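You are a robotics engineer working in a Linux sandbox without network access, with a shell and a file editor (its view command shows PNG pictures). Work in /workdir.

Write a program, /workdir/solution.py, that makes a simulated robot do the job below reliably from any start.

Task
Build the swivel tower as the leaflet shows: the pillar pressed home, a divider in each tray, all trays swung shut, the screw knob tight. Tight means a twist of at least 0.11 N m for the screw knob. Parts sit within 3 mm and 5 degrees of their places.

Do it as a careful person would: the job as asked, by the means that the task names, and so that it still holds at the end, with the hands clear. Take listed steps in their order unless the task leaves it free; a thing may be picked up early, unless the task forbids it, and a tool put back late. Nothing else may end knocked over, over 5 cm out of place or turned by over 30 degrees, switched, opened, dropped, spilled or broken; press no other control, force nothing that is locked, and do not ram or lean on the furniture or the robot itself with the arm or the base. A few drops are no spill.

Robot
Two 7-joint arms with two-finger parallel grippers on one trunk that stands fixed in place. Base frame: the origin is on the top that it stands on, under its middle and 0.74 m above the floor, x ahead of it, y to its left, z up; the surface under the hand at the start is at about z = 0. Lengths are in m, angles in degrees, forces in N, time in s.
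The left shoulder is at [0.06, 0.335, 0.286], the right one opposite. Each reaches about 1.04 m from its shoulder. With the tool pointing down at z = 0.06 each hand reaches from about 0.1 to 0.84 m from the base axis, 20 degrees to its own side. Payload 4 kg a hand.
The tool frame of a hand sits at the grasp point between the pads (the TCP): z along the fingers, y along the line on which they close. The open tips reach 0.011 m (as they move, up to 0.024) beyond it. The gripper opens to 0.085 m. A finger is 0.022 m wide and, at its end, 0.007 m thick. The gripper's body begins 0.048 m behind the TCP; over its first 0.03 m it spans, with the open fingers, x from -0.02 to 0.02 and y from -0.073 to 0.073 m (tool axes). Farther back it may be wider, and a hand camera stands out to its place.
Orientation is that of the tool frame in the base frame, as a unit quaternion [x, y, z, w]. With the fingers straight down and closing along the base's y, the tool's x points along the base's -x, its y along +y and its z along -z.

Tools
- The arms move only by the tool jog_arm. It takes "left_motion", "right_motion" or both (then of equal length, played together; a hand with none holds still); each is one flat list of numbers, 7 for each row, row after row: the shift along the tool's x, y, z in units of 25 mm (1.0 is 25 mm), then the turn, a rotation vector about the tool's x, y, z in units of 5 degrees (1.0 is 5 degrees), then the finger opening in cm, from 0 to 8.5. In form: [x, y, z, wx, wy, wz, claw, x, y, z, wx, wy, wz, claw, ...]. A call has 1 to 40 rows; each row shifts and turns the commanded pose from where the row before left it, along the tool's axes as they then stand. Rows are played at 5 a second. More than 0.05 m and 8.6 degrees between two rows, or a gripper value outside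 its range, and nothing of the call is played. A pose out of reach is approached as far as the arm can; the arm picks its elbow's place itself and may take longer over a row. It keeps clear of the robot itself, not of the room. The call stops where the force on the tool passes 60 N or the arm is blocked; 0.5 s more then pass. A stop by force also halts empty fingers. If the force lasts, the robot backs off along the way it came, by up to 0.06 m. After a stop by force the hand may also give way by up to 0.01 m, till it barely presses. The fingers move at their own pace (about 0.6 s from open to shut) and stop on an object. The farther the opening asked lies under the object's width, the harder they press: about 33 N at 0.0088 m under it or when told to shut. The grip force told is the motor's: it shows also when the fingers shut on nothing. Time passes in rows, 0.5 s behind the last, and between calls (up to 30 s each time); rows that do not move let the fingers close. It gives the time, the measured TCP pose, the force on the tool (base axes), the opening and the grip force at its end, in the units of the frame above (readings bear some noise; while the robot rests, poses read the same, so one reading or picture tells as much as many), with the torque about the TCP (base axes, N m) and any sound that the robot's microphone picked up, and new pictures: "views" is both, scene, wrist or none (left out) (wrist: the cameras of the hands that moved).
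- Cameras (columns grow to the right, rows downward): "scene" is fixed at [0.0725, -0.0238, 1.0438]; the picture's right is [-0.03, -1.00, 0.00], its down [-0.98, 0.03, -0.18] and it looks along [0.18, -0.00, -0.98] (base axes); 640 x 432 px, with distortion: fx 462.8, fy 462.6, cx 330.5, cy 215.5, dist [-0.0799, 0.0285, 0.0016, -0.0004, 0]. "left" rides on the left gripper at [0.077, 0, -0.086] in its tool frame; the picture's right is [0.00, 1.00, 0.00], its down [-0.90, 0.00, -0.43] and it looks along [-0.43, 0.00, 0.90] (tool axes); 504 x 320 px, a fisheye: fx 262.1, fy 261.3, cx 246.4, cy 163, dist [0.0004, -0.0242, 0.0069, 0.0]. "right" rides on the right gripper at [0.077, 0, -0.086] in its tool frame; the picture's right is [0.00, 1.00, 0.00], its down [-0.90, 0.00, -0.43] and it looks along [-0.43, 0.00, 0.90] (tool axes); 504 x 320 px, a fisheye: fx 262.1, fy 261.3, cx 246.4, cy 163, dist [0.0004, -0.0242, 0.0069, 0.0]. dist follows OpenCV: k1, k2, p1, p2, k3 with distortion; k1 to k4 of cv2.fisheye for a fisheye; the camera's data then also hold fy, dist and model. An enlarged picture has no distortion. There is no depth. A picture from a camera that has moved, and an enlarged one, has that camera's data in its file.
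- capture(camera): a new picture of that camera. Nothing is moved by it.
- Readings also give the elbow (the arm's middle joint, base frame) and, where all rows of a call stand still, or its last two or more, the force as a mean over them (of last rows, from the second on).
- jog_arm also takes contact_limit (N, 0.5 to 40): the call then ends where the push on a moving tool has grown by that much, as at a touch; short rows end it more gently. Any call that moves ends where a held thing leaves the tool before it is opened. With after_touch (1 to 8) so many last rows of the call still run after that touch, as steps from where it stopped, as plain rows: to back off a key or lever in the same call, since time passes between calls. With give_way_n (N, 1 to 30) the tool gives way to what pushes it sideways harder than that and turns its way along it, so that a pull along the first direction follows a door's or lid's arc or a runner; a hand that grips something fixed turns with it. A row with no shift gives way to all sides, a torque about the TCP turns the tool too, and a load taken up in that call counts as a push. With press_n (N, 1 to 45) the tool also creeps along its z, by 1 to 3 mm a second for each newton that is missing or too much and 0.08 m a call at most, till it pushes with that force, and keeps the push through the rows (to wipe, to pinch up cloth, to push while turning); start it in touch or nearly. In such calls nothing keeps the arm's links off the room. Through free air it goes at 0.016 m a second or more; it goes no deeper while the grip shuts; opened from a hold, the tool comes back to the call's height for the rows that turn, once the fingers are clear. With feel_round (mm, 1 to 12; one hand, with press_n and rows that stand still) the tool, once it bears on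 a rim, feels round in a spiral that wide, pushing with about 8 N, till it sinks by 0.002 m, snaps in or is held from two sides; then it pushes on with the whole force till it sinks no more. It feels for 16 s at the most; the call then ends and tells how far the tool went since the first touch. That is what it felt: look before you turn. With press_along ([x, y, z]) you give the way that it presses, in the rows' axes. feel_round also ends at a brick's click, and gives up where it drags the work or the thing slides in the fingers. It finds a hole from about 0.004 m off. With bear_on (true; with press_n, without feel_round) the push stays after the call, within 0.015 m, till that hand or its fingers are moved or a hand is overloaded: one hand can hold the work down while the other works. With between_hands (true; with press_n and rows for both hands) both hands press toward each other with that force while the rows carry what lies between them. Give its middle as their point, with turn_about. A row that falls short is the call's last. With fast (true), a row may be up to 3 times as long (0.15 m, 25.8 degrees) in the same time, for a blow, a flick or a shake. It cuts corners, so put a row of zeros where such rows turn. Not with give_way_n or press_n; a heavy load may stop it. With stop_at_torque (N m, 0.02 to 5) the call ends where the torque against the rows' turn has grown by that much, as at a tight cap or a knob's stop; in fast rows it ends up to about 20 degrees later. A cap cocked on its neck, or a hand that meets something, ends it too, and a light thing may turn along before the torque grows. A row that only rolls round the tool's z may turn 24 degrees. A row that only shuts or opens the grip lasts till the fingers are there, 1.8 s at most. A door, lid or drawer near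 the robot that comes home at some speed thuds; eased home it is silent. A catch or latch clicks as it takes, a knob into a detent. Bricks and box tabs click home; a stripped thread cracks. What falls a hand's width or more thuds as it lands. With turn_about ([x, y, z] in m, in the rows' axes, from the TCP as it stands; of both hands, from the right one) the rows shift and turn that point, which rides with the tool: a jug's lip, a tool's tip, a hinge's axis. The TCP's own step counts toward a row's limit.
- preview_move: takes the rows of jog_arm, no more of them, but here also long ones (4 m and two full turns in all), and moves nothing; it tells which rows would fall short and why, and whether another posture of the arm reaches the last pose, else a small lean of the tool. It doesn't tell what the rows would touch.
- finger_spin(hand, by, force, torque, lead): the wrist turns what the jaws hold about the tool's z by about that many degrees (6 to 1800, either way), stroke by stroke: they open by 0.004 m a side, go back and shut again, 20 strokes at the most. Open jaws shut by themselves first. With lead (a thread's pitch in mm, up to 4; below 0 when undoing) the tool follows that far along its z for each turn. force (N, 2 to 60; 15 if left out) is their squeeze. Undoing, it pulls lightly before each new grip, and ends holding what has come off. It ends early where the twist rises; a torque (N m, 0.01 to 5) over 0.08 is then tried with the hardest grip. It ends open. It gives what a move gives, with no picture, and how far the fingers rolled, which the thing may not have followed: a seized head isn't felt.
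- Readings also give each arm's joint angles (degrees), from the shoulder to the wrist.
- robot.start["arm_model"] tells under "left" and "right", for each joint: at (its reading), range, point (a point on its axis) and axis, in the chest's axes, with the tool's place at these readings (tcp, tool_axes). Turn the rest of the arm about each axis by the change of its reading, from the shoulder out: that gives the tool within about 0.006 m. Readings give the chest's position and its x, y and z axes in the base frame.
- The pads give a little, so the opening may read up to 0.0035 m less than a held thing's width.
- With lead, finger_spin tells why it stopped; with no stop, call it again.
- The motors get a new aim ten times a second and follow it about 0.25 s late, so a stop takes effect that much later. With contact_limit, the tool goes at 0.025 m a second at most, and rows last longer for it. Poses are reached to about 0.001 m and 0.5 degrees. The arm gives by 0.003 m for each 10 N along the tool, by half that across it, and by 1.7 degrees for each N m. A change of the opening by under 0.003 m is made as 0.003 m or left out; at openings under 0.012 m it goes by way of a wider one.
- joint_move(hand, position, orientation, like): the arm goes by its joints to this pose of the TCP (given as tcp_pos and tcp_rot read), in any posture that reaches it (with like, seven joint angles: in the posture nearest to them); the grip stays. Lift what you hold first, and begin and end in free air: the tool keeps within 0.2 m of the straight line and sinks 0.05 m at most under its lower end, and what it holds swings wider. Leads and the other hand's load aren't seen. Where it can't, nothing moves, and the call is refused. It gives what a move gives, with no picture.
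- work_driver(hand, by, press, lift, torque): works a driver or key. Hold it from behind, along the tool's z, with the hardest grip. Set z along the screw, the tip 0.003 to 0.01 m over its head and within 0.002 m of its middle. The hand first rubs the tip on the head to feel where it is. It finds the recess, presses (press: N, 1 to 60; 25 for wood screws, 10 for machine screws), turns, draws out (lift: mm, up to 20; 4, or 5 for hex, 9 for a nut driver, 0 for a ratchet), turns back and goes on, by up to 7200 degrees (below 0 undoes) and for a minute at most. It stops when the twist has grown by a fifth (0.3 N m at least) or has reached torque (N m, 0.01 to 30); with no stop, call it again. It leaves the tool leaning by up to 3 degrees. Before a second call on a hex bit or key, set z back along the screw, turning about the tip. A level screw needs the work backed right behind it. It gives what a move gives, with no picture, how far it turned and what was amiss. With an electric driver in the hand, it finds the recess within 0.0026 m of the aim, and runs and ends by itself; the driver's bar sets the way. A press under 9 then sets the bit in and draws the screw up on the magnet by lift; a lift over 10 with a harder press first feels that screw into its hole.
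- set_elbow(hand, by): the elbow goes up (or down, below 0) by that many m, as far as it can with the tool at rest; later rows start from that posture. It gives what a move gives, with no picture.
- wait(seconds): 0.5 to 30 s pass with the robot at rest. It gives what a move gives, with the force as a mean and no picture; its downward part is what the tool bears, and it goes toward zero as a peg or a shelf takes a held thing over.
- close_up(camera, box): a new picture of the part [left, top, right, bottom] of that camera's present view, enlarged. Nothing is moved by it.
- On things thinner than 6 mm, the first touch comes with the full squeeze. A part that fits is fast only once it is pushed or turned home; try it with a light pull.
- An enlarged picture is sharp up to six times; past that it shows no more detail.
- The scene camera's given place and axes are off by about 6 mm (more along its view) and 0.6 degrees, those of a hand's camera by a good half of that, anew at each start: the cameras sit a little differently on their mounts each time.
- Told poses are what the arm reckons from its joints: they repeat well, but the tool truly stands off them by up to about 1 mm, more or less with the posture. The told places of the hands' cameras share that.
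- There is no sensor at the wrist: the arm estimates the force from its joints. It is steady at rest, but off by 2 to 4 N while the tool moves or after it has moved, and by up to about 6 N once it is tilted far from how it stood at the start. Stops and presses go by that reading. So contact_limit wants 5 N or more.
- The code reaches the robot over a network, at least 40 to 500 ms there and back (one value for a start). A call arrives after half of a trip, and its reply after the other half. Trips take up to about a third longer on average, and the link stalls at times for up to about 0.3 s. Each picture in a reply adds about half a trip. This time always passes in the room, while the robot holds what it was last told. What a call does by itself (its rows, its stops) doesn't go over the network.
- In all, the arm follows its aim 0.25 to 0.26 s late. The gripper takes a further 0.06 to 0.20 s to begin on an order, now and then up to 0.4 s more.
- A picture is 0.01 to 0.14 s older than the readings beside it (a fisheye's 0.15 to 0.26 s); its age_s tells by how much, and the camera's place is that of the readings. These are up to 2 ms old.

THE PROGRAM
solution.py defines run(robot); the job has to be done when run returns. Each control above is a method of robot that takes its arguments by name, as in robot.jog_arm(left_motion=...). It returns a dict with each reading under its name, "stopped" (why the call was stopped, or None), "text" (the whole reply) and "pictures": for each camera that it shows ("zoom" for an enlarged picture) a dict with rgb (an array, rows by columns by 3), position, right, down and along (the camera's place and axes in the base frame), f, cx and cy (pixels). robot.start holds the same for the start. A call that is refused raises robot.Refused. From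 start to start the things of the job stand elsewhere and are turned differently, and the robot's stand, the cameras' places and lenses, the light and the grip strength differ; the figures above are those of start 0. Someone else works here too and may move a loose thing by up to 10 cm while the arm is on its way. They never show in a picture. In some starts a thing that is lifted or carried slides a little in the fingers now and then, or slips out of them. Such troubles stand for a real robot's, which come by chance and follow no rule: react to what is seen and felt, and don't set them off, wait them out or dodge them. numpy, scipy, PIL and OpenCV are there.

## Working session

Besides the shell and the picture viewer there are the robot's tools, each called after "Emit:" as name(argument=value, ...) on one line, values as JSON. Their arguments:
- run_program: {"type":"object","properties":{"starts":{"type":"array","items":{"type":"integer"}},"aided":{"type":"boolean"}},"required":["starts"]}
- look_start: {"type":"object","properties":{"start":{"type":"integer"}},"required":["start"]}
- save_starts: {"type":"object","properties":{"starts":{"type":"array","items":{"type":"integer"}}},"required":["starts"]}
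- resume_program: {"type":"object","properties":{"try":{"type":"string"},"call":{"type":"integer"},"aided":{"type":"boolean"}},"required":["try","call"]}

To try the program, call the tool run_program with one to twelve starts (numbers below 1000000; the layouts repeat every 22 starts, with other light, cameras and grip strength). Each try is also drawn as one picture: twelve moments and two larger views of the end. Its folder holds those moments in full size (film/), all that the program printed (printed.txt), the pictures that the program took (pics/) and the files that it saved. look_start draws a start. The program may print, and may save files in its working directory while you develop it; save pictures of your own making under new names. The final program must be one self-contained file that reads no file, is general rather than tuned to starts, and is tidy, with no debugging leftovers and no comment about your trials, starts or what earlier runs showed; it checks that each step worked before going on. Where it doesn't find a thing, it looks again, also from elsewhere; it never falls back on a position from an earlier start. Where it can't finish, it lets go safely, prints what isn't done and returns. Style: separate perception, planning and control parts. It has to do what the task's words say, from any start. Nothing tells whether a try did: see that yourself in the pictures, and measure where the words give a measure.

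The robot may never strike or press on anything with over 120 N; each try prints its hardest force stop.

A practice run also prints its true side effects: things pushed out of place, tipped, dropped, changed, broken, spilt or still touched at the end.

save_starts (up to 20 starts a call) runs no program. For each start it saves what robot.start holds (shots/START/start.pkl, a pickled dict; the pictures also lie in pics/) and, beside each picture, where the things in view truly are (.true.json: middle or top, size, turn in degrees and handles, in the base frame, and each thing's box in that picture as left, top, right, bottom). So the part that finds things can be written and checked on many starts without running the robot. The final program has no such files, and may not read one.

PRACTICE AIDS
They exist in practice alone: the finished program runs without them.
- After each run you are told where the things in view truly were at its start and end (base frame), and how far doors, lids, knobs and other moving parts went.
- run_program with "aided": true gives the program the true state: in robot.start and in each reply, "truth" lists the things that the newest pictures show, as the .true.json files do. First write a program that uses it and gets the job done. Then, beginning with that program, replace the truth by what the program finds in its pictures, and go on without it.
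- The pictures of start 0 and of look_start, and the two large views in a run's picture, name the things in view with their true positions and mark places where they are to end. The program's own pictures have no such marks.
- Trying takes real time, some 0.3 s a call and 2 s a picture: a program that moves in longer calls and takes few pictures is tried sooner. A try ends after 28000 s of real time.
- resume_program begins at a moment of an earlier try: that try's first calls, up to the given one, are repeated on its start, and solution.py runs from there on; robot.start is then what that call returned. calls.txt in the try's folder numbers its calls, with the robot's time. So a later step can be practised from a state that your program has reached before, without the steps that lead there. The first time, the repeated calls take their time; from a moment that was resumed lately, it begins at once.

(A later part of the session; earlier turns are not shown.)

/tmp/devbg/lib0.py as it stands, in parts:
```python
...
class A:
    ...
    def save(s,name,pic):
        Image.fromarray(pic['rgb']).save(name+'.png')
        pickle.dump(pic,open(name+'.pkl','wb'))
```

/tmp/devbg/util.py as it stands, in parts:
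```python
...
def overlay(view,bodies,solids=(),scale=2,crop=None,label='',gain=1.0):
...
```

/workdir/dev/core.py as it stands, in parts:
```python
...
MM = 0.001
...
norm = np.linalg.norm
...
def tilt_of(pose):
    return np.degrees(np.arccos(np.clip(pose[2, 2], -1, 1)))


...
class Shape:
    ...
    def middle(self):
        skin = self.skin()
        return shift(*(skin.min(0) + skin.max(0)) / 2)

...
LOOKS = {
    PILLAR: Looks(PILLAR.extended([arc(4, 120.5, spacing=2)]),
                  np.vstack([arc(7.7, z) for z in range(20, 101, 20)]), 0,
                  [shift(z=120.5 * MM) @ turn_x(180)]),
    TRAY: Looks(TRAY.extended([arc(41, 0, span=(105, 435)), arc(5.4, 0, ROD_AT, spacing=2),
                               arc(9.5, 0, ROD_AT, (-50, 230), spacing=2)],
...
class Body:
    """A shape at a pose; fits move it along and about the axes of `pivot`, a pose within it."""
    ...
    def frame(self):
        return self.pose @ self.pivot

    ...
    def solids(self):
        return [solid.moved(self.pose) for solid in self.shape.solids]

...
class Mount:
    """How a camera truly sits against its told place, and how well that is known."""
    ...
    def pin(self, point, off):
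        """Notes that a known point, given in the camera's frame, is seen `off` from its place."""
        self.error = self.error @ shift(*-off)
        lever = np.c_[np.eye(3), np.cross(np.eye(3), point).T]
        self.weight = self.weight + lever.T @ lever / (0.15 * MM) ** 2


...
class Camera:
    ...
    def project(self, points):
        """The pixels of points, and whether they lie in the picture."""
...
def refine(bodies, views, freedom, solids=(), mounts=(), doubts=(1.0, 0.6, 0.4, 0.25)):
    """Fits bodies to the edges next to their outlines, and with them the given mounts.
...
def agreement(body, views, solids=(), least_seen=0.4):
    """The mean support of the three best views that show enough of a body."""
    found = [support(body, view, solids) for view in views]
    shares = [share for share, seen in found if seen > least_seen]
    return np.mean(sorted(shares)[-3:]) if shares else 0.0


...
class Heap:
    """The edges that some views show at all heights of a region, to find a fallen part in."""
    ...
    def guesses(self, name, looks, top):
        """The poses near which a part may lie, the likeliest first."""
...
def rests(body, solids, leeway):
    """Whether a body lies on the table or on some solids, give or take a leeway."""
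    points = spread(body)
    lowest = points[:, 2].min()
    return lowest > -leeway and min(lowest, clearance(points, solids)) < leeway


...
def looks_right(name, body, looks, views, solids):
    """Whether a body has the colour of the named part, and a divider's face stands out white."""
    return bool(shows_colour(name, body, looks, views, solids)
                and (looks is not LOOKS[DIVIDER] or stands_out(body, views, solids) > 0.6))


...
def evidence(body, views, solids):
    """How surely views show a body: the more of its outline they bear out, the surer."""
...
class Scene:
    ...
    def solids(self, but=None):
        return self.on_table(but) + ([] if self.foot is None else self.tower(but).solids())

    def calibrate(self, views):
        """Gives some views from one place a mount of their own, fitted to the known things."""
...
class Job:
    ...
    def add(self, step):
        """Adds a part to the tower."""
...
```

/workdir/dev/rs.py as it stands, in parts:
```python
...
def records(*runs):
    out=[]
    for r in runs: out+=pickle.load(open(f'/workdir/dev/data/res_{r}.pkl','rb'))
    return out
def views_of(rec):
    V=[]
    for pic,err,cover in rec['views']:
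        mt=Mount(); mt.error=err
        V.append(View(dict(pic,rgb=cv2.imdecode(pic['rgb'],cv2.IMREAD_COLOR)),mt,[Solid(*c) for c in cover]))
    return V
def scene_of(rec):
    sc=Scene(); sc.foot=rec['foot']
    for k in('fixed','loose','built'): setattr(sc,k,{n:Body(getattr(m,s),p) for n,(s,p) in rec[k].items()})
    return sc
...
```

Emit:
run_program(starts=[1,3,5,6,8,12,14,19], aided=true)

```text
start 1: the program ran to its end; ended at 507 s after 220 calls; force stops 0; side effects: none; picture: runs/022_start1/film.png
truly, at the start (base frame, m): tower foot middle [0.169, -0.089, 0.076], turned -13.0 degrees; blue round tray middle [0.208, -0.273, 0.012], turned -140.0 degrees; white divider middle [0.48, -0.233, 0.018], turned 0.0 degrees; green round tray middle [0.285, 0.225, 0.012], turned -158.0 degrees; white divider middle [0.48, -0.259, 0.018], turned 0.0 degrees; yellow round tray middle [0.35, -0.309, 0.012], turned -165.0 degrees; white divider middle [0.48, -0.285, 0.018], turned 0.0 degrees; orange round tray middle [0.17, 0.063, 0.012], turned -81.0 degrees; white divider middle [0.48, -0.311, 0.018], turned 0.0 degrees; red round tray middle [0.447, 0.108, 0.012], turned -108.0 degrees; white divider middle [0.48, -0.337, 0.018], turned 0.0 degrees; tower lid middle [0.463, -0.041, 0.012], turned -92.0 degrees; white pillar middle [0.475, -0.13, 0.068], turned -90.0 degrees; screw knob middle [0.371, -0.14, 0.011], turned 10.0 degrees; jute twine reel middle [0.395, 0.215, 0.022], turned -90.0 degrees; leaflet middle [0.636, -0.09, 0.133], turned -88.0 degrees
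truly, at the end (base frame, m): tower foot middle [0.169, -0.089, 0.076], turned -13.0 degrees; blue round tray middle [0.208, -0.273, 0.012], turned -140.0 degrees; white divider middle [0.48, -0.233, 0.018], turned 0.0 degrees; green round tray middle [0.285, 0.222, 0.012], turned -158.0 degrees; white divider middle [0.48, -0.259, 0.018], turned 0.0 degrees; yellow round tray middle [0.35, -0.309, 0.012], turned -165.0 degrees; white divider middle [0.48, -0.285, 0.018], turned 0.0 degrees; orange round tray middle [0.173, 0.066, 0.012], turned -82.0 degrees; white divider middle [0.48, -0.311, 0.018], turned 0.0 degrees; red round tray middle [0.447, 0.108, 0.012], turned -108.0 degrees; white divider middle [0.48, -0.337, 0.018], turned 0.0 degrees; tower lid middle [0.44, -0.046, 0.012], turned -93.0 degrees; white pillar middle [0.303, -0.082, 0.008], turned -108.0 degrees; screw knob middle [0.372, -0.141, 0.011], turned -5.0 degrees; sloping panel middle [0.355, -0.471, 0.043], turned -90.0 degrees; sloping panel middle [0.355, -0.437, 0.043], turned -90.0 degrees
 knob 0.12 off [2, -1, 0] t0/0 4s
 knob 0.08 off [1, 0, 0] t0/0 2s
 lid 0.12 off [-2, -2, 0] t0/0 16s
 lid 0.08 off [-2, -3, 0] t0/0 14s
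 pillar 0.12 off [2, 0, 1] t91/90 9s
 pillar 0.08 off [2, 0, 1] t91/90 6s
 orange 0.12 off [-1, 0, 0] t0/0 15s
 orange 0.08 off [0, 0, 0] t0/0 18s
 green  0.12 off [1, 1, 0] t0/0 16s
 green  0.08 off [2, 1, 0] t0/0 19s
 knob 0.12 off [1, 0, 0] t0/0 4s
 knob 0.08 off [1, 0, 0] t0/0 4s
 lid 0.12 off [-1, -2, 0] t0/0 17s
 lid 0.08 off [-1, -2, 0] t0/0 16s
 pillar 0.12 off [1, -1, 1] t91/90 5s
 pillar 0.08 off [1, -1, 1] t91/90 4s

start 3: the program ran to its end; ended at 517 s after 189 calls; force stops 0; side effects: none; picture: runs/022_start3/film.png
truly, at the start (base frame, m): tower foot middle [0.262, -0.054, 0.076], turned 74.0 degrees; blue round tray middle [0.186, -0.24, 0.012], turned 156.0 degrees; white divider middle [0.48, -0.233, 0.018], turned 0.0 degrees; green round tray middle [0.261, 0.223, 0.012], turned -100.0 degrees; white divider middle [0.48, -0.259, 0.018], turned 0.0 degrees; yellow round tray middle [0.35, -0.295, 0.012], turned 79.0 degrees; white divider middle [0.48, -0.285, 0.018], turned 0.0 degrees; orange round tray middle [0.248, 0.105, 0.012], turned -84.0 degrees; white divider middle [0.48, -0.311, 0.018], turned 0.0 degrees; red round tray middle [0.462, 0.104, 0.012], turned -92.0 degrees; white divider middle [0.48, -0.337, 0.018], turned 0.0 degrees; tower lid middle [0.414, -0.014, 0.012], turned -87.0 degrees; white pillar middle [0.475, -0.13, 0.068], turned -90.0 degrees; screw knob middle [0.574, -0.347, 0.011], turned -66.0 degrees; jute twine reel middle [0.395, 0.215, 0.022], turned -90.0 degrees; sloping panel middle [0.355, -0.437, 0.043], turned -90.0 degrees
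truly, at the end (base frame, m): tower foot middle [0.262, -0.054, 0.076], turned 74.0 degrees; blue round tray middle [0.186, -0.24, 0.012], turned 156.0 degrees; white divider middle [0.48, -0.233, 0.018], turned 0.0 degrees; green round tray middle [0.261, 0.223, 0.012], turned -100.0 degrees; white divider middle [0.48, -0.259, 0.018], turned 0.0 degrees; yellow round tray middle [0.349, -0.292, 0.012], turned 78.0 degrees; white divider middle [0.48, -0.285, 0.018], turned 0.0 degrees; orange round tray middle [0.245, 0.105, 0.012], turned -87.0 degrees; white divider middle [0.48, -0.311, 0.018], turned 0.0 degrees; red round tray middle [0.462, 0.104, 0.012], turned -92.0 degrees; white divider middle [0.48, -0.337, 0.018], turned 0.0 degrees; tower lid middle [0.361, -0.017, 0.023], turned -90.0 degrees; white pillar middle [0.32, -0.135, 0.008], turned 170.0 degrees; screw knob middle [0.376, -0.155, 0.011], turned -38.0 degrees; jute twine reel middle [0.395, 0.215, 0.022], turned -90.0 degrees; leaflet middle [0.644, -0.088, 0.133], turned -90.0 degrees
 knob 0.12 off [1, 0, 0] t0/0 4s
 knob 0.08 off [0, 0, -1] t0/0 3s
 lid 0.12 off [-2, -2, -1] t11/11 14s
 lid 0.08 off [-2, -2, -1] t11/11 14s
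 pillar 0.12 off [-1, -1, 0] t0/0 8s
 pillar 0.08 none; true at [1, 1] z64 t0 7s
 pillar 0.12 none; true at [214, -23] z64 t0 5s
 pillar 0.12 none; true at [54, 137] z64 t0 4s
trouble2 pillar the pillar is nowhere to be seen
 yellow 0.12 off [1, -1, 0] t0/0 17s
 yellow 0.08 off [1, 0, 0] t0/0 19s
 orange 0.12 off [-2, 0, 0] t0/0 18s
 orange 0.08 off [-1, 0, 0] t0/0 16s
 knob 0.12 off [0, -1, 0] t0/0 4s
 knob 0.08 off [0, 0, 0] t0/0 3s
skip lid

start 5: the program ran to its end; ended at 511 s after 204 calls; force stops 0; side effects: none; picture: runs/022_start5/film.png
truly, at the start (base frame, m): tower foot middle [0.298, 0.027, 0.076], turned -98.0 degrees; blue round tray middle [0.175, -0.141, 0.012], turned -101.0 degrees; white divider middle [0.48, -0.133, 0.018], turned 0.0 degrees; green round tray middle [0.215, 0.33, 0.012], turned -7.0 degrees; white divider middle [0.48, -0.159, 0.018], turned 0.0 degrees; yellow round tray middle [0.333, -0.188, 0.012], turned -142.0 degrees; white divider middle [0.48, -0.185, 0.018], turned 0.0 degrees; orange round tray middle [0.229, 0.173, 0.012], turned -83.0 degrees; white divider middle [0.48, -0.211, 0.018], turned 0.0 degrees; red round tray middle [0.414, 0.194, 0.012], turned -96.0 degrees; white divider middle [0.48, -0.237, 0.018], turned 0.0 degrees; tower lid middle [0.457, 0.068, 0.012], turned -100.0 degrees; white pillar middle [0.475, -0.03, 0.068], turned -90.0 degrees; screw knob middle [0.161, 0.057, 0.011], turned -24.0 degrees; jute twine reel middle [0.395, 0.315, 0.022], turned -90.0 degrees; leaflet middle [0.639, 0.01, 0.133], turned -90.0 degrees
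truly, at the end (base frame, m): tower foot middle [0.299, 0.028, 0.076], turned -98.0 degrees; blue round tray middle [0.295, 0.022, 0.027], turned -98.0 degrees; white divider middle [0.48, -0.133, 0.018], turned 0.0 degrees; green round tray middle [0.218, 0.332, 0.012], turned -6.0 degrees; white divider middle [0.48, -0.159, 0.018], turned 0.0 degrees; yellow round tray middle [0.33, -0.188, 0.012], turned -142.0 degrees; white divider middle [0.48, -0.185, 0.018], turned 0.0 degrees; orange round tray middle [0.229, 0.174, 0.012], turned -83.0 degrees; white divider middle [0.48, -0.211, 0.018], turned 0.0 degrees; red round tray middle [0.414, 0.194, 0.012], turned -96.0 degrees; white divider middle [0.48, -0.237, 0.018], turned 0.0 degrees; tower lid middle [0.423, 0.062, 0.008], turned -28.0 degrees; white pillar middle [0.296, 0.072, 0.08], turned -98.0 degrees; screw knob middle [0.253, 0.125, 0.013], turned -55.0 degrees; sloping panel middle [0.355, -0.439, 0.043], turned -90.0 degrees; sloping panel middle [0.355, -0.405, 0.043], turned -90.0 degrees
 knob 0.12 none; true at [-37, 103] z13 t46 6s
 knob 0.12 none; true at [123, 103] z13 t46 5s
 knob 0.12 none; true at [-37, 263] z13 t46 6s
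trouble2 knob the knob is nowhere to be seen
 lid 0.12 off [-2, -2, 0] t0/0 13s
 lid 0.08 off [-3, -1, 0] t0/0 14s
 yellow 0.12 off [0, 1, 0] t0/0 15s
 yellow 0.08 off [0, 1, 0] t0/0 16s
 green  0.12 off [3, -9, 0] t0/0 20s
 green  0.08 off [1, -1, 0] t0/0 16s
 lid 0.12 none; true at [133, 39] z8 t157 16s
 lid 0.12 none; true at [293, 39] z8 t157 16s
 lid 0.12 none; true at [133, 199] z8 t157 11s
trouble2 lid the lid is nowhere to be seen

start 6: the program crashed; ended at 123 s after 49 calls; force stops 0; side effects: none; picture: runs/022_start6/film.png
truly, at the start (base frame, m): tower foot middle [0.31, 0.252, 0.076], turned -92.0 degrees; blue round tray middle [0.184, 0.1, 0.012], turned 32.0 degrees; white divider middle [0.48, 0.067, 0.018], turned 0.0 degrees; green round tray middle [0.299, 0.47, 0.012], turned 180.0 degrees; white divider middle [0.48, 0.041, 0.018], turned 0.0 degrees; yellow round tray middle [0.344, 0.101, 0.012], turned -146.0 degrees; white divider middle [0.48, 0.015, 0.018], turned 0.0 degrees; orange round tray middle [0.157, 0.424, 0.012], turned -177.0 degrees; white divider middle [0.48, -0.011, 0.018], turned 0.0 degrees; red round tray middle [0.418, 0.404, 0.012], turned 98.0 degrees; white divider middle [0.48, -0.037, 0.018], turned 0.0 degrees; tower lid middle [0.446, 0.281, 0.012], turned -90.0 degrees; white pillar middle [0.475, 0.17, 0.068], turned -90.0 degrees; screw knob middle [0.182, 0.308, 0.011], turned -176.0 degrees; sloping panel middle [0.355, -0.137, 0.043], turned -90.0 degrees; jute twine reel middle [0.395, 0.515, 0.022], turned -90.0 degrees
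truly, at the end (base frame, m): tower foot middle [0.31, 0.252, 0.076], turned -92.0 degrees; blue round tray middle [0.184, 0.1, 0.012], turned 32.0 degrees; white divider middle [0.48, 0.067, 0.018], turned 0.0 degrees; green round tray middle [0.299, 0.47, 0.012], turned 180.0 degrees; white divider middle [0.48, 0.041, 0.018], turned 0.0 degrees; yellow round tray middle [0.344, 0.101, 0.012], turned -146.0 degrees; white divider middle [0.48, 0.015, 0.018], turned 0.0 degrees; orange round tray middle [0.157, 0.424, 0.012], turned -177.0 degrees; white divider middle [0.48, -0.011, 0.018], turned 0.0 degrees; red round tray middle [0.418, 0.404, 0.012], turned 98.0 degrees; white divider middle [0.48, -0.037, 0.018], turned 0.0 degrees; tower lid middle [0.446, 0.281, 0.012], turned -90.0 degrees; white pillar middle [0.394, 0.23, 0.064], turned -83.0 degrees; screw knob middle [0.182, 0.308, 0.011], turned -176.0 degrees; sloping panel middle [0.355, -0.205, 0.043], turned -90.0 degrees; sloping panel middle [0.355, -0.171, 0.043], turned -90.0 degrees
pillar: the left arm fell short: stopped in row 8 (left hand): the held thing left the tool; the commanded pose is now the measured one
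 pillar 0.12 off [-1, 0, 0] t0/0 6s
 pillar 0.08 none; true at [1, 0] z64 t0 4s
 pillar 0.12 none; true at [216, -41] z64 t0 5s
 pillar 0.12 none; true at [56, 119] z64 t0 5s
Traceback (most recent call last):
  File "solution.py", line 2923, in run
    _go(_job(robot))
    ~~~^^^^^^^^^^^^^
  File "solution.py", line 2964, in _go
    for s in T[:real]: job.persist(s, job.add)
                       ~~~~~~~~~~~^^^^^^^^^^^^
  File "solution.py", line 2258, in persist
    return action(step)
  File "solution.py", line 2270, in add
    self.fetch(step)
    ~~~~~~~~~~^^^^^^
  File "solution.py", line 2496, in fetch
    self.search(step)
    ~~~~~~~~~~~^^^^^^
  File "solution.py", line 2365, in search
    raise Defeat(f"the {name} is nowhere to be seen")
<run_path>.Defeat: the pillar is nowhere to be seen

start 8: the program ran to its end; ended at 493 s after 175 calls; force stops 0; side effects: none; picture: runs/022_start8/film.png
truly, at the start (base frame, m): tower foot middle [0.189, -0.108, 0.076], turned 2.0 degrees; blue round tray middle [0.217, -0.262, 0.012], turned -66.0 degrees; white divider middle [0.48, -0.233, 0.018], turned 0.0 degrees; green round tray middle [0.16, 0.229, 0.012], turned -82.0 degrees; white divider middle [0.48, -0.259, 0.018], turned 0.0 degrees; yellow round tray middle [0.369, -0.314, 0.012], turned -10.0 degrees; white divider middle [0.48, -0.285, 0.018], turned 0.0 degrees; orange round tray middle [0.294, 0.073, 0.012], turned -87.0 degrees; white divider middle [0.48, -0.311, 0.018], turned 0.0 degrees; red round tray middle [0.462, 0.119, 0.012], turned 119.0 degrees; white divider middle [0.48, -0.337, 0.018], turned 0.0 degrees; tower lid middle [0.365, -0.117, 0.012], turned -5.0 degrees; white pillar middle [0.475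, -0.13, 0.068], turned -90.0 degrees; screw knob middle [0.642, -0.365, 0.011], turned 84.0 degrees; jute twine reel middle [0.395, 0.215, 0.022], turned -90.0 degrees; yellow pot lid middle [0.49, -0.448, 0.013], turned -90.0 degrees
truly, at the end (base frame, m): tower foot middle [0.189, -0.108, 0.076], turned 2.0 degrees; blue round tray middle [0.217, -0.262, 0.012], turned -66.0 degrees; white divider middle [0.48, -0.233, 0.018], turned 0.0 degrees; green round tray middle [0.16, 0.229, 0.012], turned -82.0 degrees; white divider middle [0.48, -0.259, 0.018], turned 0.0 degrees; yellow round tray middle [0.369, -0.314, 0.012], turned -10.0 degrees; white divider middle [0.48, -0.285, 0.018], turned 0.0 degrees; orange round tray middle [0.294, 0.066, 0.012], turned -92.0 degrees; white divider middle [0.48, -0.311, 0.018], turned 0.0 degrees; red round tray middle [0.402, 0.067, 0.012], turned 127.0 degrees; white divider middle [0.48, -0.337, 0.018], turned 0.0 degrees; tower lid middle [0.363, -0.118, 0.012], turned -9.0 degrees; white pillar middle [0.303, -0.085, 0.012], turned -129.0 degrees; screw knob middle [0.31, -0.148, 0.014], turned 144.0 degrees; jute twine reel middle [0.395, 0.215, 0.022], turned -90.0 degrees; big cardboard bundle middle [0.465, 0.47, 0.018], turned -90.0 degrees
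 knob 0.12 none; true at [86, -8] z14 t90 3s
 knob 0.12 none; true at [246, -8] z14 t90 2s
 knob 0.12 none; true at [86, 152] z14 t90 3s
trouble2 knob the knob is nowhere to be seen
 lid 0.12 off [1, -3, 0] t0/0 13s
 lid 0.08 off [1, -3, 0] t0/0 16s
 pillar 0.12 off [1, -1, 0] t89/88 6s
 pillar 0.08 off [1, -1, 0] t88/88 6s
 orange 0.12 off [-1, 0, 0] t0/0 16s
 orange 0.08 off [-1, 0, 0] t0/0 17s
 red tr 0.12 off [2, 0, 0] t0/0 18s
 red tr 0.08 off [2, 0, 0] t0/0 18s
 lid 0.12 off [1, -3, 0] t0/0 18s
 lid 0.08 off [1, -3, 0] t0/0 12s
skip pillar

start 12: the program ran to its end; ended at 487 s after 208 calls; force stops 0; side effects: none; picture: runs/022_start12/film.png
truly, at the start (base frame, m): tower foot middle [0.229, -0.074, 0.076], turned 15.0 degrees; blue round tray middle [0.055, -0.162, 0.012], turned 12.0 degrees; white divider middle [0.48, -0.233, 0.018], turned 0.0 degrees; green round tray middle [0.279, 0.23, 0.012], turned 180.0 degrees; white divider middle [0.48, -0.259, 0.018], turned 0.0 degrees; yellow round tray middle [0.352, -0.293, 0.012], turned -167.0 degrees; white divider middle [0.48, -0.285, 0.018], turned 0.0 degrees; orange round tray middle [0.196, 0.106, 0.012], turned -102.0 degrees; white divider middle [0.48, -0.311, 0.018], turned 0.0 degrees; red round tray middle [0.356, 0.097, 0.012], turned -96.0 degrees; white divider middle [0.48, -0.337, 0.018], turned 0.0 degrees; tower lid middle [0.462, -0.038, 0.012], turned 19.0 degrees; white pillar middle [0.475, -0.13, 0.068], turned -90.0 degrees; screw knob middle [0.399, -0.17, 0.011], turned -168.0 degrees; leaflet middle [0.642, -0.084, 0.133], turned -90.0 degrees; jute twine reel middle [0.395, 0.215, 0.022], turned -90.0 degrees
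truly, at the end (base frame, m): tower foot middle [0.229, -0.073, 0.076], turned 16.0 degrees; blue round tray middle [0.235, -0.074, 0.027], turned 15.0 degrees; white divider middle [0.48, -0.233, 0.018], turned 0.0 degrees; green round tray middle [0.276, 0.226, 0.012], turned 179.0 degrees; white divider middle [0.48, -0.259, 0.018], turned 0.0 degrees; yellow round tray middle [0.352, -0.293, 0.012], turned -167.0 degrees; white divider middle [0.48, -0.285, 0.018], turned 0.0 degrees; orange round tray middle [0.196, 0.106, 0.012], turned -102.0 degrees; white divider middle [0.48, -0.311, 0.018], turned 0.0 degrees; red round tray middle [0.359, 0.1, 0.012], turned -94.0 degrees; white divider middle [0.48, -0.337, 0.018], turned 0.0 degrees; tower lid middle [0.445, -0.043, 0.012], turned 15.0 degrees; white pillar middle [0.19, -0.094, 0.08], turned -120.0 degrees; screw knob middle [0.292, -0.111, 0.026], turned -161.0 degrees; jute twine reel middle [0.395, 0.215, 0.022], turned -90.0 degrees; leaflet middle [0.642, -0.084, 0.133], turned -90.0 degrees
 knob 0.12 off [0, -1, 0] t0/0 4s
 knob 0.08 off [-1, -1, 0] t0/0 4s
 lid 0.12 off [3, -2, 0] t0/0 19s
 lid 0.08 off [3, -2, 0] t0/0 14s
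 green  0.12 off [0, 1, 0] t0/0 19s
 green  0.08 off [0, 1, 0] t0/0 12s
trouble red tray the right arm fell short: stopped in row 1 (right hand): the held thing left the tool; the commanded pose is now the measured one
 red tr 0.12 off [0, -1, 0] t0/0 18s
 red tr 0.08 off [0, -1, 0] t0/0 18s
 knob 0.12 off [1, -1, 0] t0/0 6s
 knob 0.08 off [0, -1, 0] t0/0 5s
 lid 0.12 off [2, -3, 0] t0/0 16s
 lid 0.08 off [3, -3, 0] t0/0 13s

start 14: the program ran to its end; ended at 456 s after 188 calls; force stops 0; side effects: none; picture: runs/022_start14/film.png
truly, at the start (base frame, m): tower foot middle [0.198, -0.053, 0.076], turned 101.0 degrees; blue round tray middle [0.23, -0.276, 0.012], turned 172.0 degrees; white divider middle [0.48, -0.233, 0.018], turned 0.0 degrees; green round tray middle [0.116, 0.155, 0.012], turned 19.0 degrees; white divider middle [0.48, -0.259, 0.018], turned 0.0 degrees; yellow round tray middle [0.375, -0.271, 0.012], turned -160.0 degrees; white divider middle [0.48, -0.285, 0.018], turned 0.0 degrees; orange round tray middle [0.268, 0.113, 0.012], turned -74.0 degrees; white divider middle [0.48, -0.311, 0.018], turned 0.0 degrees; red round tray middle [0.44, 0.113, 0.012], turned -77.0 degrees; white divider middle [0.48, -0.337, 0.018], turned 0.0 degrees; tower lid middle [0.423, -0.037, 0.012], turned 157.0 degrees; white pillar middle [0.475, -0.13, 0.068], turned -90.0 degrees; screw knob middle [0.29, -0.39, 0.011], turned -71.0 degrees; jute twine reel middle [0.395, 0.215, 0.022], turned -90.0 degrees; leaflet middle [0.639, -0.09, 0.133], turned -90.0 degrees
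truly, at the end (base frame, m): tower foot middle [0.198, -0.053, 0.076], turned 101.0 degrees; blue round tray middle [0.2, -0.046, 0.027], turned 101.0 degrees; white divider middle [0.48, -0.233, 0.018], turned 0.0 degrees; green round tray middle [0.149, 0.076, 0.012], turned 16.0 degrees; white divider middle [0.48, -0.259, 0.018], turned 0.0 degrees; yellow round tray middle [0.375, -0.271, 0.012], turned -160.0 degrees; white divider middle [0.48, -0.285, 0.018], turned 0.0 degrees; orange round tray middle [0.264, 0.113, 0.012], turned -75.0 degrees; white divider middle [0.48, -0.311, 0.018], turned 0.0 degrees; red round tray middle [0.44, 0.113, 0.012], turned -77.0 degrees; white divider middle [0.48, -0.337, 0.018], turned 0.0 degrees; tower lid middle [0.403, -0.039, 0.012], turned 157.0 degrees; white pillar middle [0.215, -0.094, 0.08], turned -109.0 degrees; screw knob middle [0.204, -0.131, 0.011], turned 63.0 degrees; sloping panel middle [0.355, -0.539, 0.043], turned -90.0 degrees; sloping panel middle [0.355, -0.505, 0.043], turned -90.0 degrees
 knob 0.12 off [0, 1, -1] t0/180 3s
 knob 0.08 off [-1, 0, 0] t179/180 3s
 lid 0.12 none; true at [112, -2] z12 t0 16s
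 lid 0.12 none; true at [272, -2] z12 t0 14s
 lid 0.12 none; true at [112, 158] z12 t0 16s
trouble2 lid the lid is nowhere to be seen
 orange 0.12 off [-2, -1, 0] t0/0 17s
 orange 0.08 off [-2, -1, 0] t0/0 17s
 green  0.12 off [3, -12, 0] t0/0 20s
 green  0.08 off [0, -1, 0] t0/0 16s
 knob 0.12 off [0, 0, 0] t177/180 4s
 knob 0.08 off [0, 0, 0] t179/180 3s

start 19: the program ran to its end; ended at 442 s after 184 calls; force stops 0; side effects: none; picture: runs/022_start19/film.png
truly, at the start (base frame, m): tower foot middle [0.296, 0.211, 0.076], turned -177.0 degrees; blue round tray middle [0.143, 0.047, 0.012], turned 134.0 degrees; white divider middle [0.48, 0.067, 0.018], turned 0.0 degrees; green round tray middle [0.282, 0.53, 0.012], turned -86.0 degrees; white divider middle [0.48, 0.041, 0.018], turned 0.0 degrees; yellow round tray middle [0.319, 0.041, 0.012], turned -104.0 degrees; white divider middle [0.48, 0.015, 0.018], turned 0.0 degrees; orange round tray middle [0.213, 0.361, 0.012], turned -89.0 degrees; white divider middle [0.48, -0.011, 0.018], turned 0.0 degrees; red round tray middle [0.47, 0.414, 0.012], turned 169.0 degrees; white divider middle [0.48, -0.037, 0.018], turned 0.0 degrees; tower lid middle [0.436, 0.257, 0.012], turned -91.0 degrees; white pillar middle [0.475, 0.17, 0.068], turned -90.0 degrees; screw knob middle [0.599, -0.067, 0.011], turned 85.0 degrees; jute twine reel middle [0.395, 0.515, 0.022], turned -90.0 degrees; big cardboard bundle middle [0.465, 0.77, 0.018], turned -90.0 degrees
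truly, at the end (base frame, m): tower foot middle [0.296, 0.212, 0.076], turned -178.0 degrees; blue round tray middle [0.29, 0.214, 0.027], turned -177.0 degrees; white divider middle [0.48, 0.067, 0.018], turned 0.0 degrees; green round tray middle [0.282, 0.53, 0.012], turned -86.0 degrees; white divider middle [0.48, 0.041, 0.018], turned 0.0 degrees; yellow round tray middle [0.327, 0.043, 0.012], turned -111.0 degrees; white divider middle [0.48, 0.015, 0.018], turned 0.0 degrees; orange round tray middle [0.213, 0.361, 0.012], turned -89.0 degrees; white divider middle [0.48, -0.011, 0.018], turned 0.0 degrees; red round tray middle [0.472, 0.412, 0.012], turned 168.0 degrees; white divider middle [0.48, -0.037, 0.018], turned 0.0 degrees; tower lid middle [0.436, 0.255, 0.012], turned -93.0 degrees; white pillar middle [0.339, 0.222, 0.08], turned -88.0 degrees; screw knob middle [0.469, 0.207, 0.014], turned -49.0 degrees; leaflet middle [0.639, 0.21, 0.133], turned -90.0 degrees; sloping panel middle [0.355, -0.137, 0.043], turned -90.0 degrees
 knob 0.12 none; true at [105, 56] z14 t90 3s
 knob 0.12 none; true at [265, 56] z14 t90 5s
 knob 0.12 none; true at [105, 216] z14 t90 3s
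trouble2 knob the knob is nowhere to be seen
 lid 0.12 off [-2, -2, 0] t0/0 17s
 lid 0.08 off [-2, -2, 0] t0/0 17s
 yellow 0.12 off [-1, 0, 0] t0/0 12s
 yellow 0.08 off [0, 0, 0] t0/0 16s
 red tr 0.12 off [1, 0, 0] t0/0 26s
 red tr 0.08 off [1, 0, 0] t0/0 18s
 lid 0.12 off [-1, -2, 0] t0/0 18s
 lid 0.08 off [-1, -2, 0] t0/0 16s
```

```bash
cd /workdir; ls runs/022_start1; for s in 1 3 5 6 8 12 14 19; do cp runs/022_start$s/cases.pkl dev/data/res_022_start$s.pkl; done; du -sh runs dev/data; df -h . | tail -1
cat > dev/st3.py <<'EOF'
from rs import *; from util import save, overlay
import core
def load(i):
    run,k=i.split('.'); run=run if '_' in run else f'022_start{run}'; r=records(run)[int(k)]; V=views_of(r); sc=scene_of(r)
    mt=Mount(); mt.pin(np.array([0,0.032,0.11]),np.zeros(3)); mt.error=V[0].mount.error
    for v in V: v.mount=mt
    sc.calibrate(V); return r,V,sc
def table(r,V,sc):
    sh=getattr(m,r['shape']); looks=LOOKS[sh]; so=sc.solids(); reg=[r['near'][:2,3]-r['reach'],r['near'][:2,3]+r['reach']]; out=[]
    for p in [*r['poses'],*Heap(V,reg,so).guesses(r['name'],looks,0.039)]:
        b=Body(looks.shape,p,sh.middle()); refine([b],V,(5,5,5,10,10,10),so,doubts=(3,2,1.2,0.7,0.4))
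        e=min(((b.frame[:3,3]-t['centre'])/MM for t in r['truth']),key=norm,default=np.full(3,999))
        out.append((evidence(b,V,so),agreement(b,V,so,0.1),bool(rests(b,so,6*MM)),looks_right(r['name'],b,looks,V,so),e,tilt_of(b.pose),b))
    return sorted(out,key=lambda o:-o[0])
if __name__=='__main__':
    ims=[]
    for i in sys.argv[1:]:
        r,V,sc=load(i); T=table(r,V,sc); print(i,r['name'],[(t['tilt'],t['centre']) for t in r['truth']],len(T))
        for o in T[:3]+[o for o in T[3:] if norm(o[4])<8][:2]: print('   %.1f %.2f'%o[:2],o[2],o[3],o[4].round(),round(o[5]))
        t=r['truth'][0]; b=next((o[6] for o in T if norm(o[4])<10),None)
        for v in V:
            if b: ims.append(overlay(v,[b],sc.solids(),2,300,i))
            else:
                c=v.project(np.array([t['centre']]))[0][0]; ims.append(cv2.resize(cv2.getRectSubPix(v.picture['rgb'],(150,150),tuple(c)),(300,300),interpolation=cv2.INTER_CUBIC))
    save(ims,6)
EOF
cd dev; OMP_NUM_THREADS=1 python3 st3.py 3.5 6.1 5.0 8.0 19.0 14.0
```

```text
calls.txt
cases.pkl
film
film.png
log.pkl
pics
printed.txt
solution.py
2.5G	runs
289M	dev/data
/dev/vda        252G  5.1G   77G   7% /
3.5 pillar [(0, [0.36, -0.088, 0.064])] 26
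   7.8 0.77 True False [-1. -0. -0.] 0
   0.8 0.51 True True [-11. -14.  -4.] 164
   -0.4 0.40 True True [20.  4. -3.] 161
6.1 pillar [(0, [0.394, 0.23, 0.064])] 19
   8.6 0.80 True False [-0. -0.  1.] 0
   -0.3 0.36 True False [21.  4. -3.] 160
   -0.5 0.18 True True [  2. -64. -52.] 93
5.0 knob [(46, [0.253, 0.125, 0.013])] 33
   2.3 0.54 True True [ 2. -1. -1.] 1
   2.2 0.53 True True [ 0. -1. -1.] 20
   1.8 0.49 True True [-1. -2.  1.] 42
   1.5 0.47 True True [1. 1. 1.] 55
   1.4 0.45 True True [2. 0. 3.] 60
8.0 knob [(90, [0.311, -0.149, 0.014])] 10
   0.2 0.36 True True [ 4. 22. -1.] 145
   0.1 0.35 True True [ 5.  2. -3.] 39
   -0.2 0.34 True True [ 4.  3. -3.] 70
   -0.2 0.33 True True [ 3.  2. -6.] 11
   -0.2 0.33 True True [-0.  6. -2.] 166
19.0 knob [(90, [0.464, 0.212, 0.014])] 7
   0.2 0.36 True True [ 3.  1. -4.] 23
   0.0 0.35 True True [ 3. -0. -4.] 10
   -1.2 0.21 False False [ -14. -142.  -12.] 19
   -1.7 0.23 True True [2. 1. 1.] 63
14.0 knob [(180, [0.318, -0.296, 0.011])] 8
   3.7 0.66 True True [-0.  0. -6.] 3
   2.4 0.54 False True [-1.  1. -5.] 18
   2.2 0.52 False True [-1. -2. -4.] 40
   2.2 0.52 False True [-0. -2. -4.] 43
   1.2 0.44 True True [ 1. -1. -3.] 52
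```

View /workdir/dev/v.png

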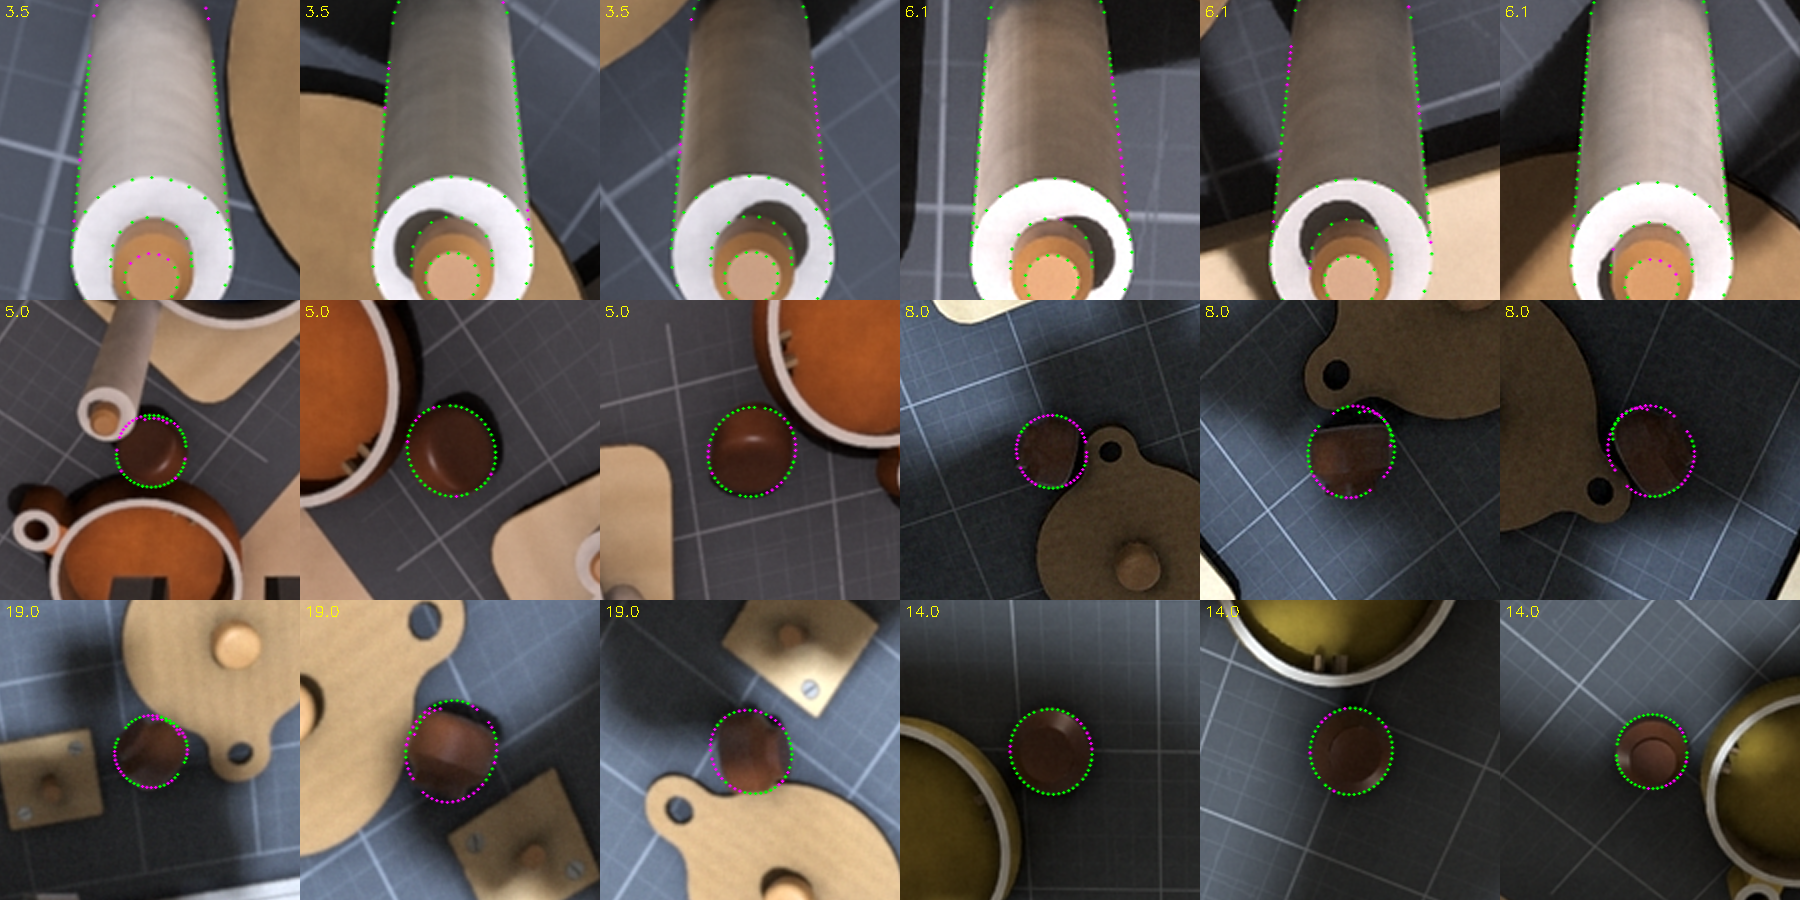

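```bash
cd /workdir/dev; cat > st4.py <<'EOF'
from st3 import *
ims=[]
for i in sys.argv[1:]:
    r=records(f"022_start{i.split('.')[0]}")[int(i.split('.')[1])]; V=views_of(r); t=r['truth'][0]; print(i,t)
    for v in V:
        P=v.project(np.array([t['centre'],np.add(t['centre'],[0.022,0,0])]))[0]; h=int(norm(P[1]-P[0]))*2
        im=cv2.getRectSubPix(v.picture['rgb'],(h,h),tuple(P[0])); im=cv2.resize(im,(300,300),interpolation=cv2.INTER_CUBIC)
        ims.append((255*np.clip(im/120,0,1)**0.8).astype(np.uint8))
save(ims,6)
EOF
OMP_NUM_THREADS=1 python3 st4.py 8.0 19.0 14.1 14.10 5.0 1.1 | cut -c1-330
```

```text
8.0 {'name': 'screw knob', 'centre': [0.311, -0.149, 0.014], 'size': [0.028, 0.028, 0.021], 'yaw': 146.0, 'tilt': 90, 'foot_top_z': [-0.004, 0.033]}
19.0 {'name': 'screw knob', 'centre': [0.464, 0.212, 0.014], 'size': [0.028, 0.028, 0.021], 'yaw': -49.0, 'tilt': 90, 'foot_top_z': [-0.001, 0.029]}
14.1 {'name': 'screw knob', 'centre': [0.318, -0.296, 0.011], 'size': [0.028, 0.028, 0.021], 'yaw': 118.0, 'tilt': 180, 'foot_top_z': [0.0, 0.021]}
14.10 {'name': 'screw knob', 'centre': [0.204, -0.131, 0.011], 'size': [0.028, 0.028, 0.021], 'yaw': 63.0, 'tilt': 180, 'foot_top_z': [0.0, 0.021]}
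5.0 {'name': 'screw knob', 'centre': [0.253, 0.125, 0.013], 'size': [0.028, 0.028, 0.021], 'yaw': -55.0, 'tilt': 46, 'foot_top_z': [-0.007, 0.034]}
1.1 {'name': 'screw knob', 'centre': [0.371, -0.141, 0.011], 'size': [0.028, 0.028, 0.021], 'yaw': 4.0, 'tilt': 0, 'foot_top_z': [0.0, 0.021]}
```

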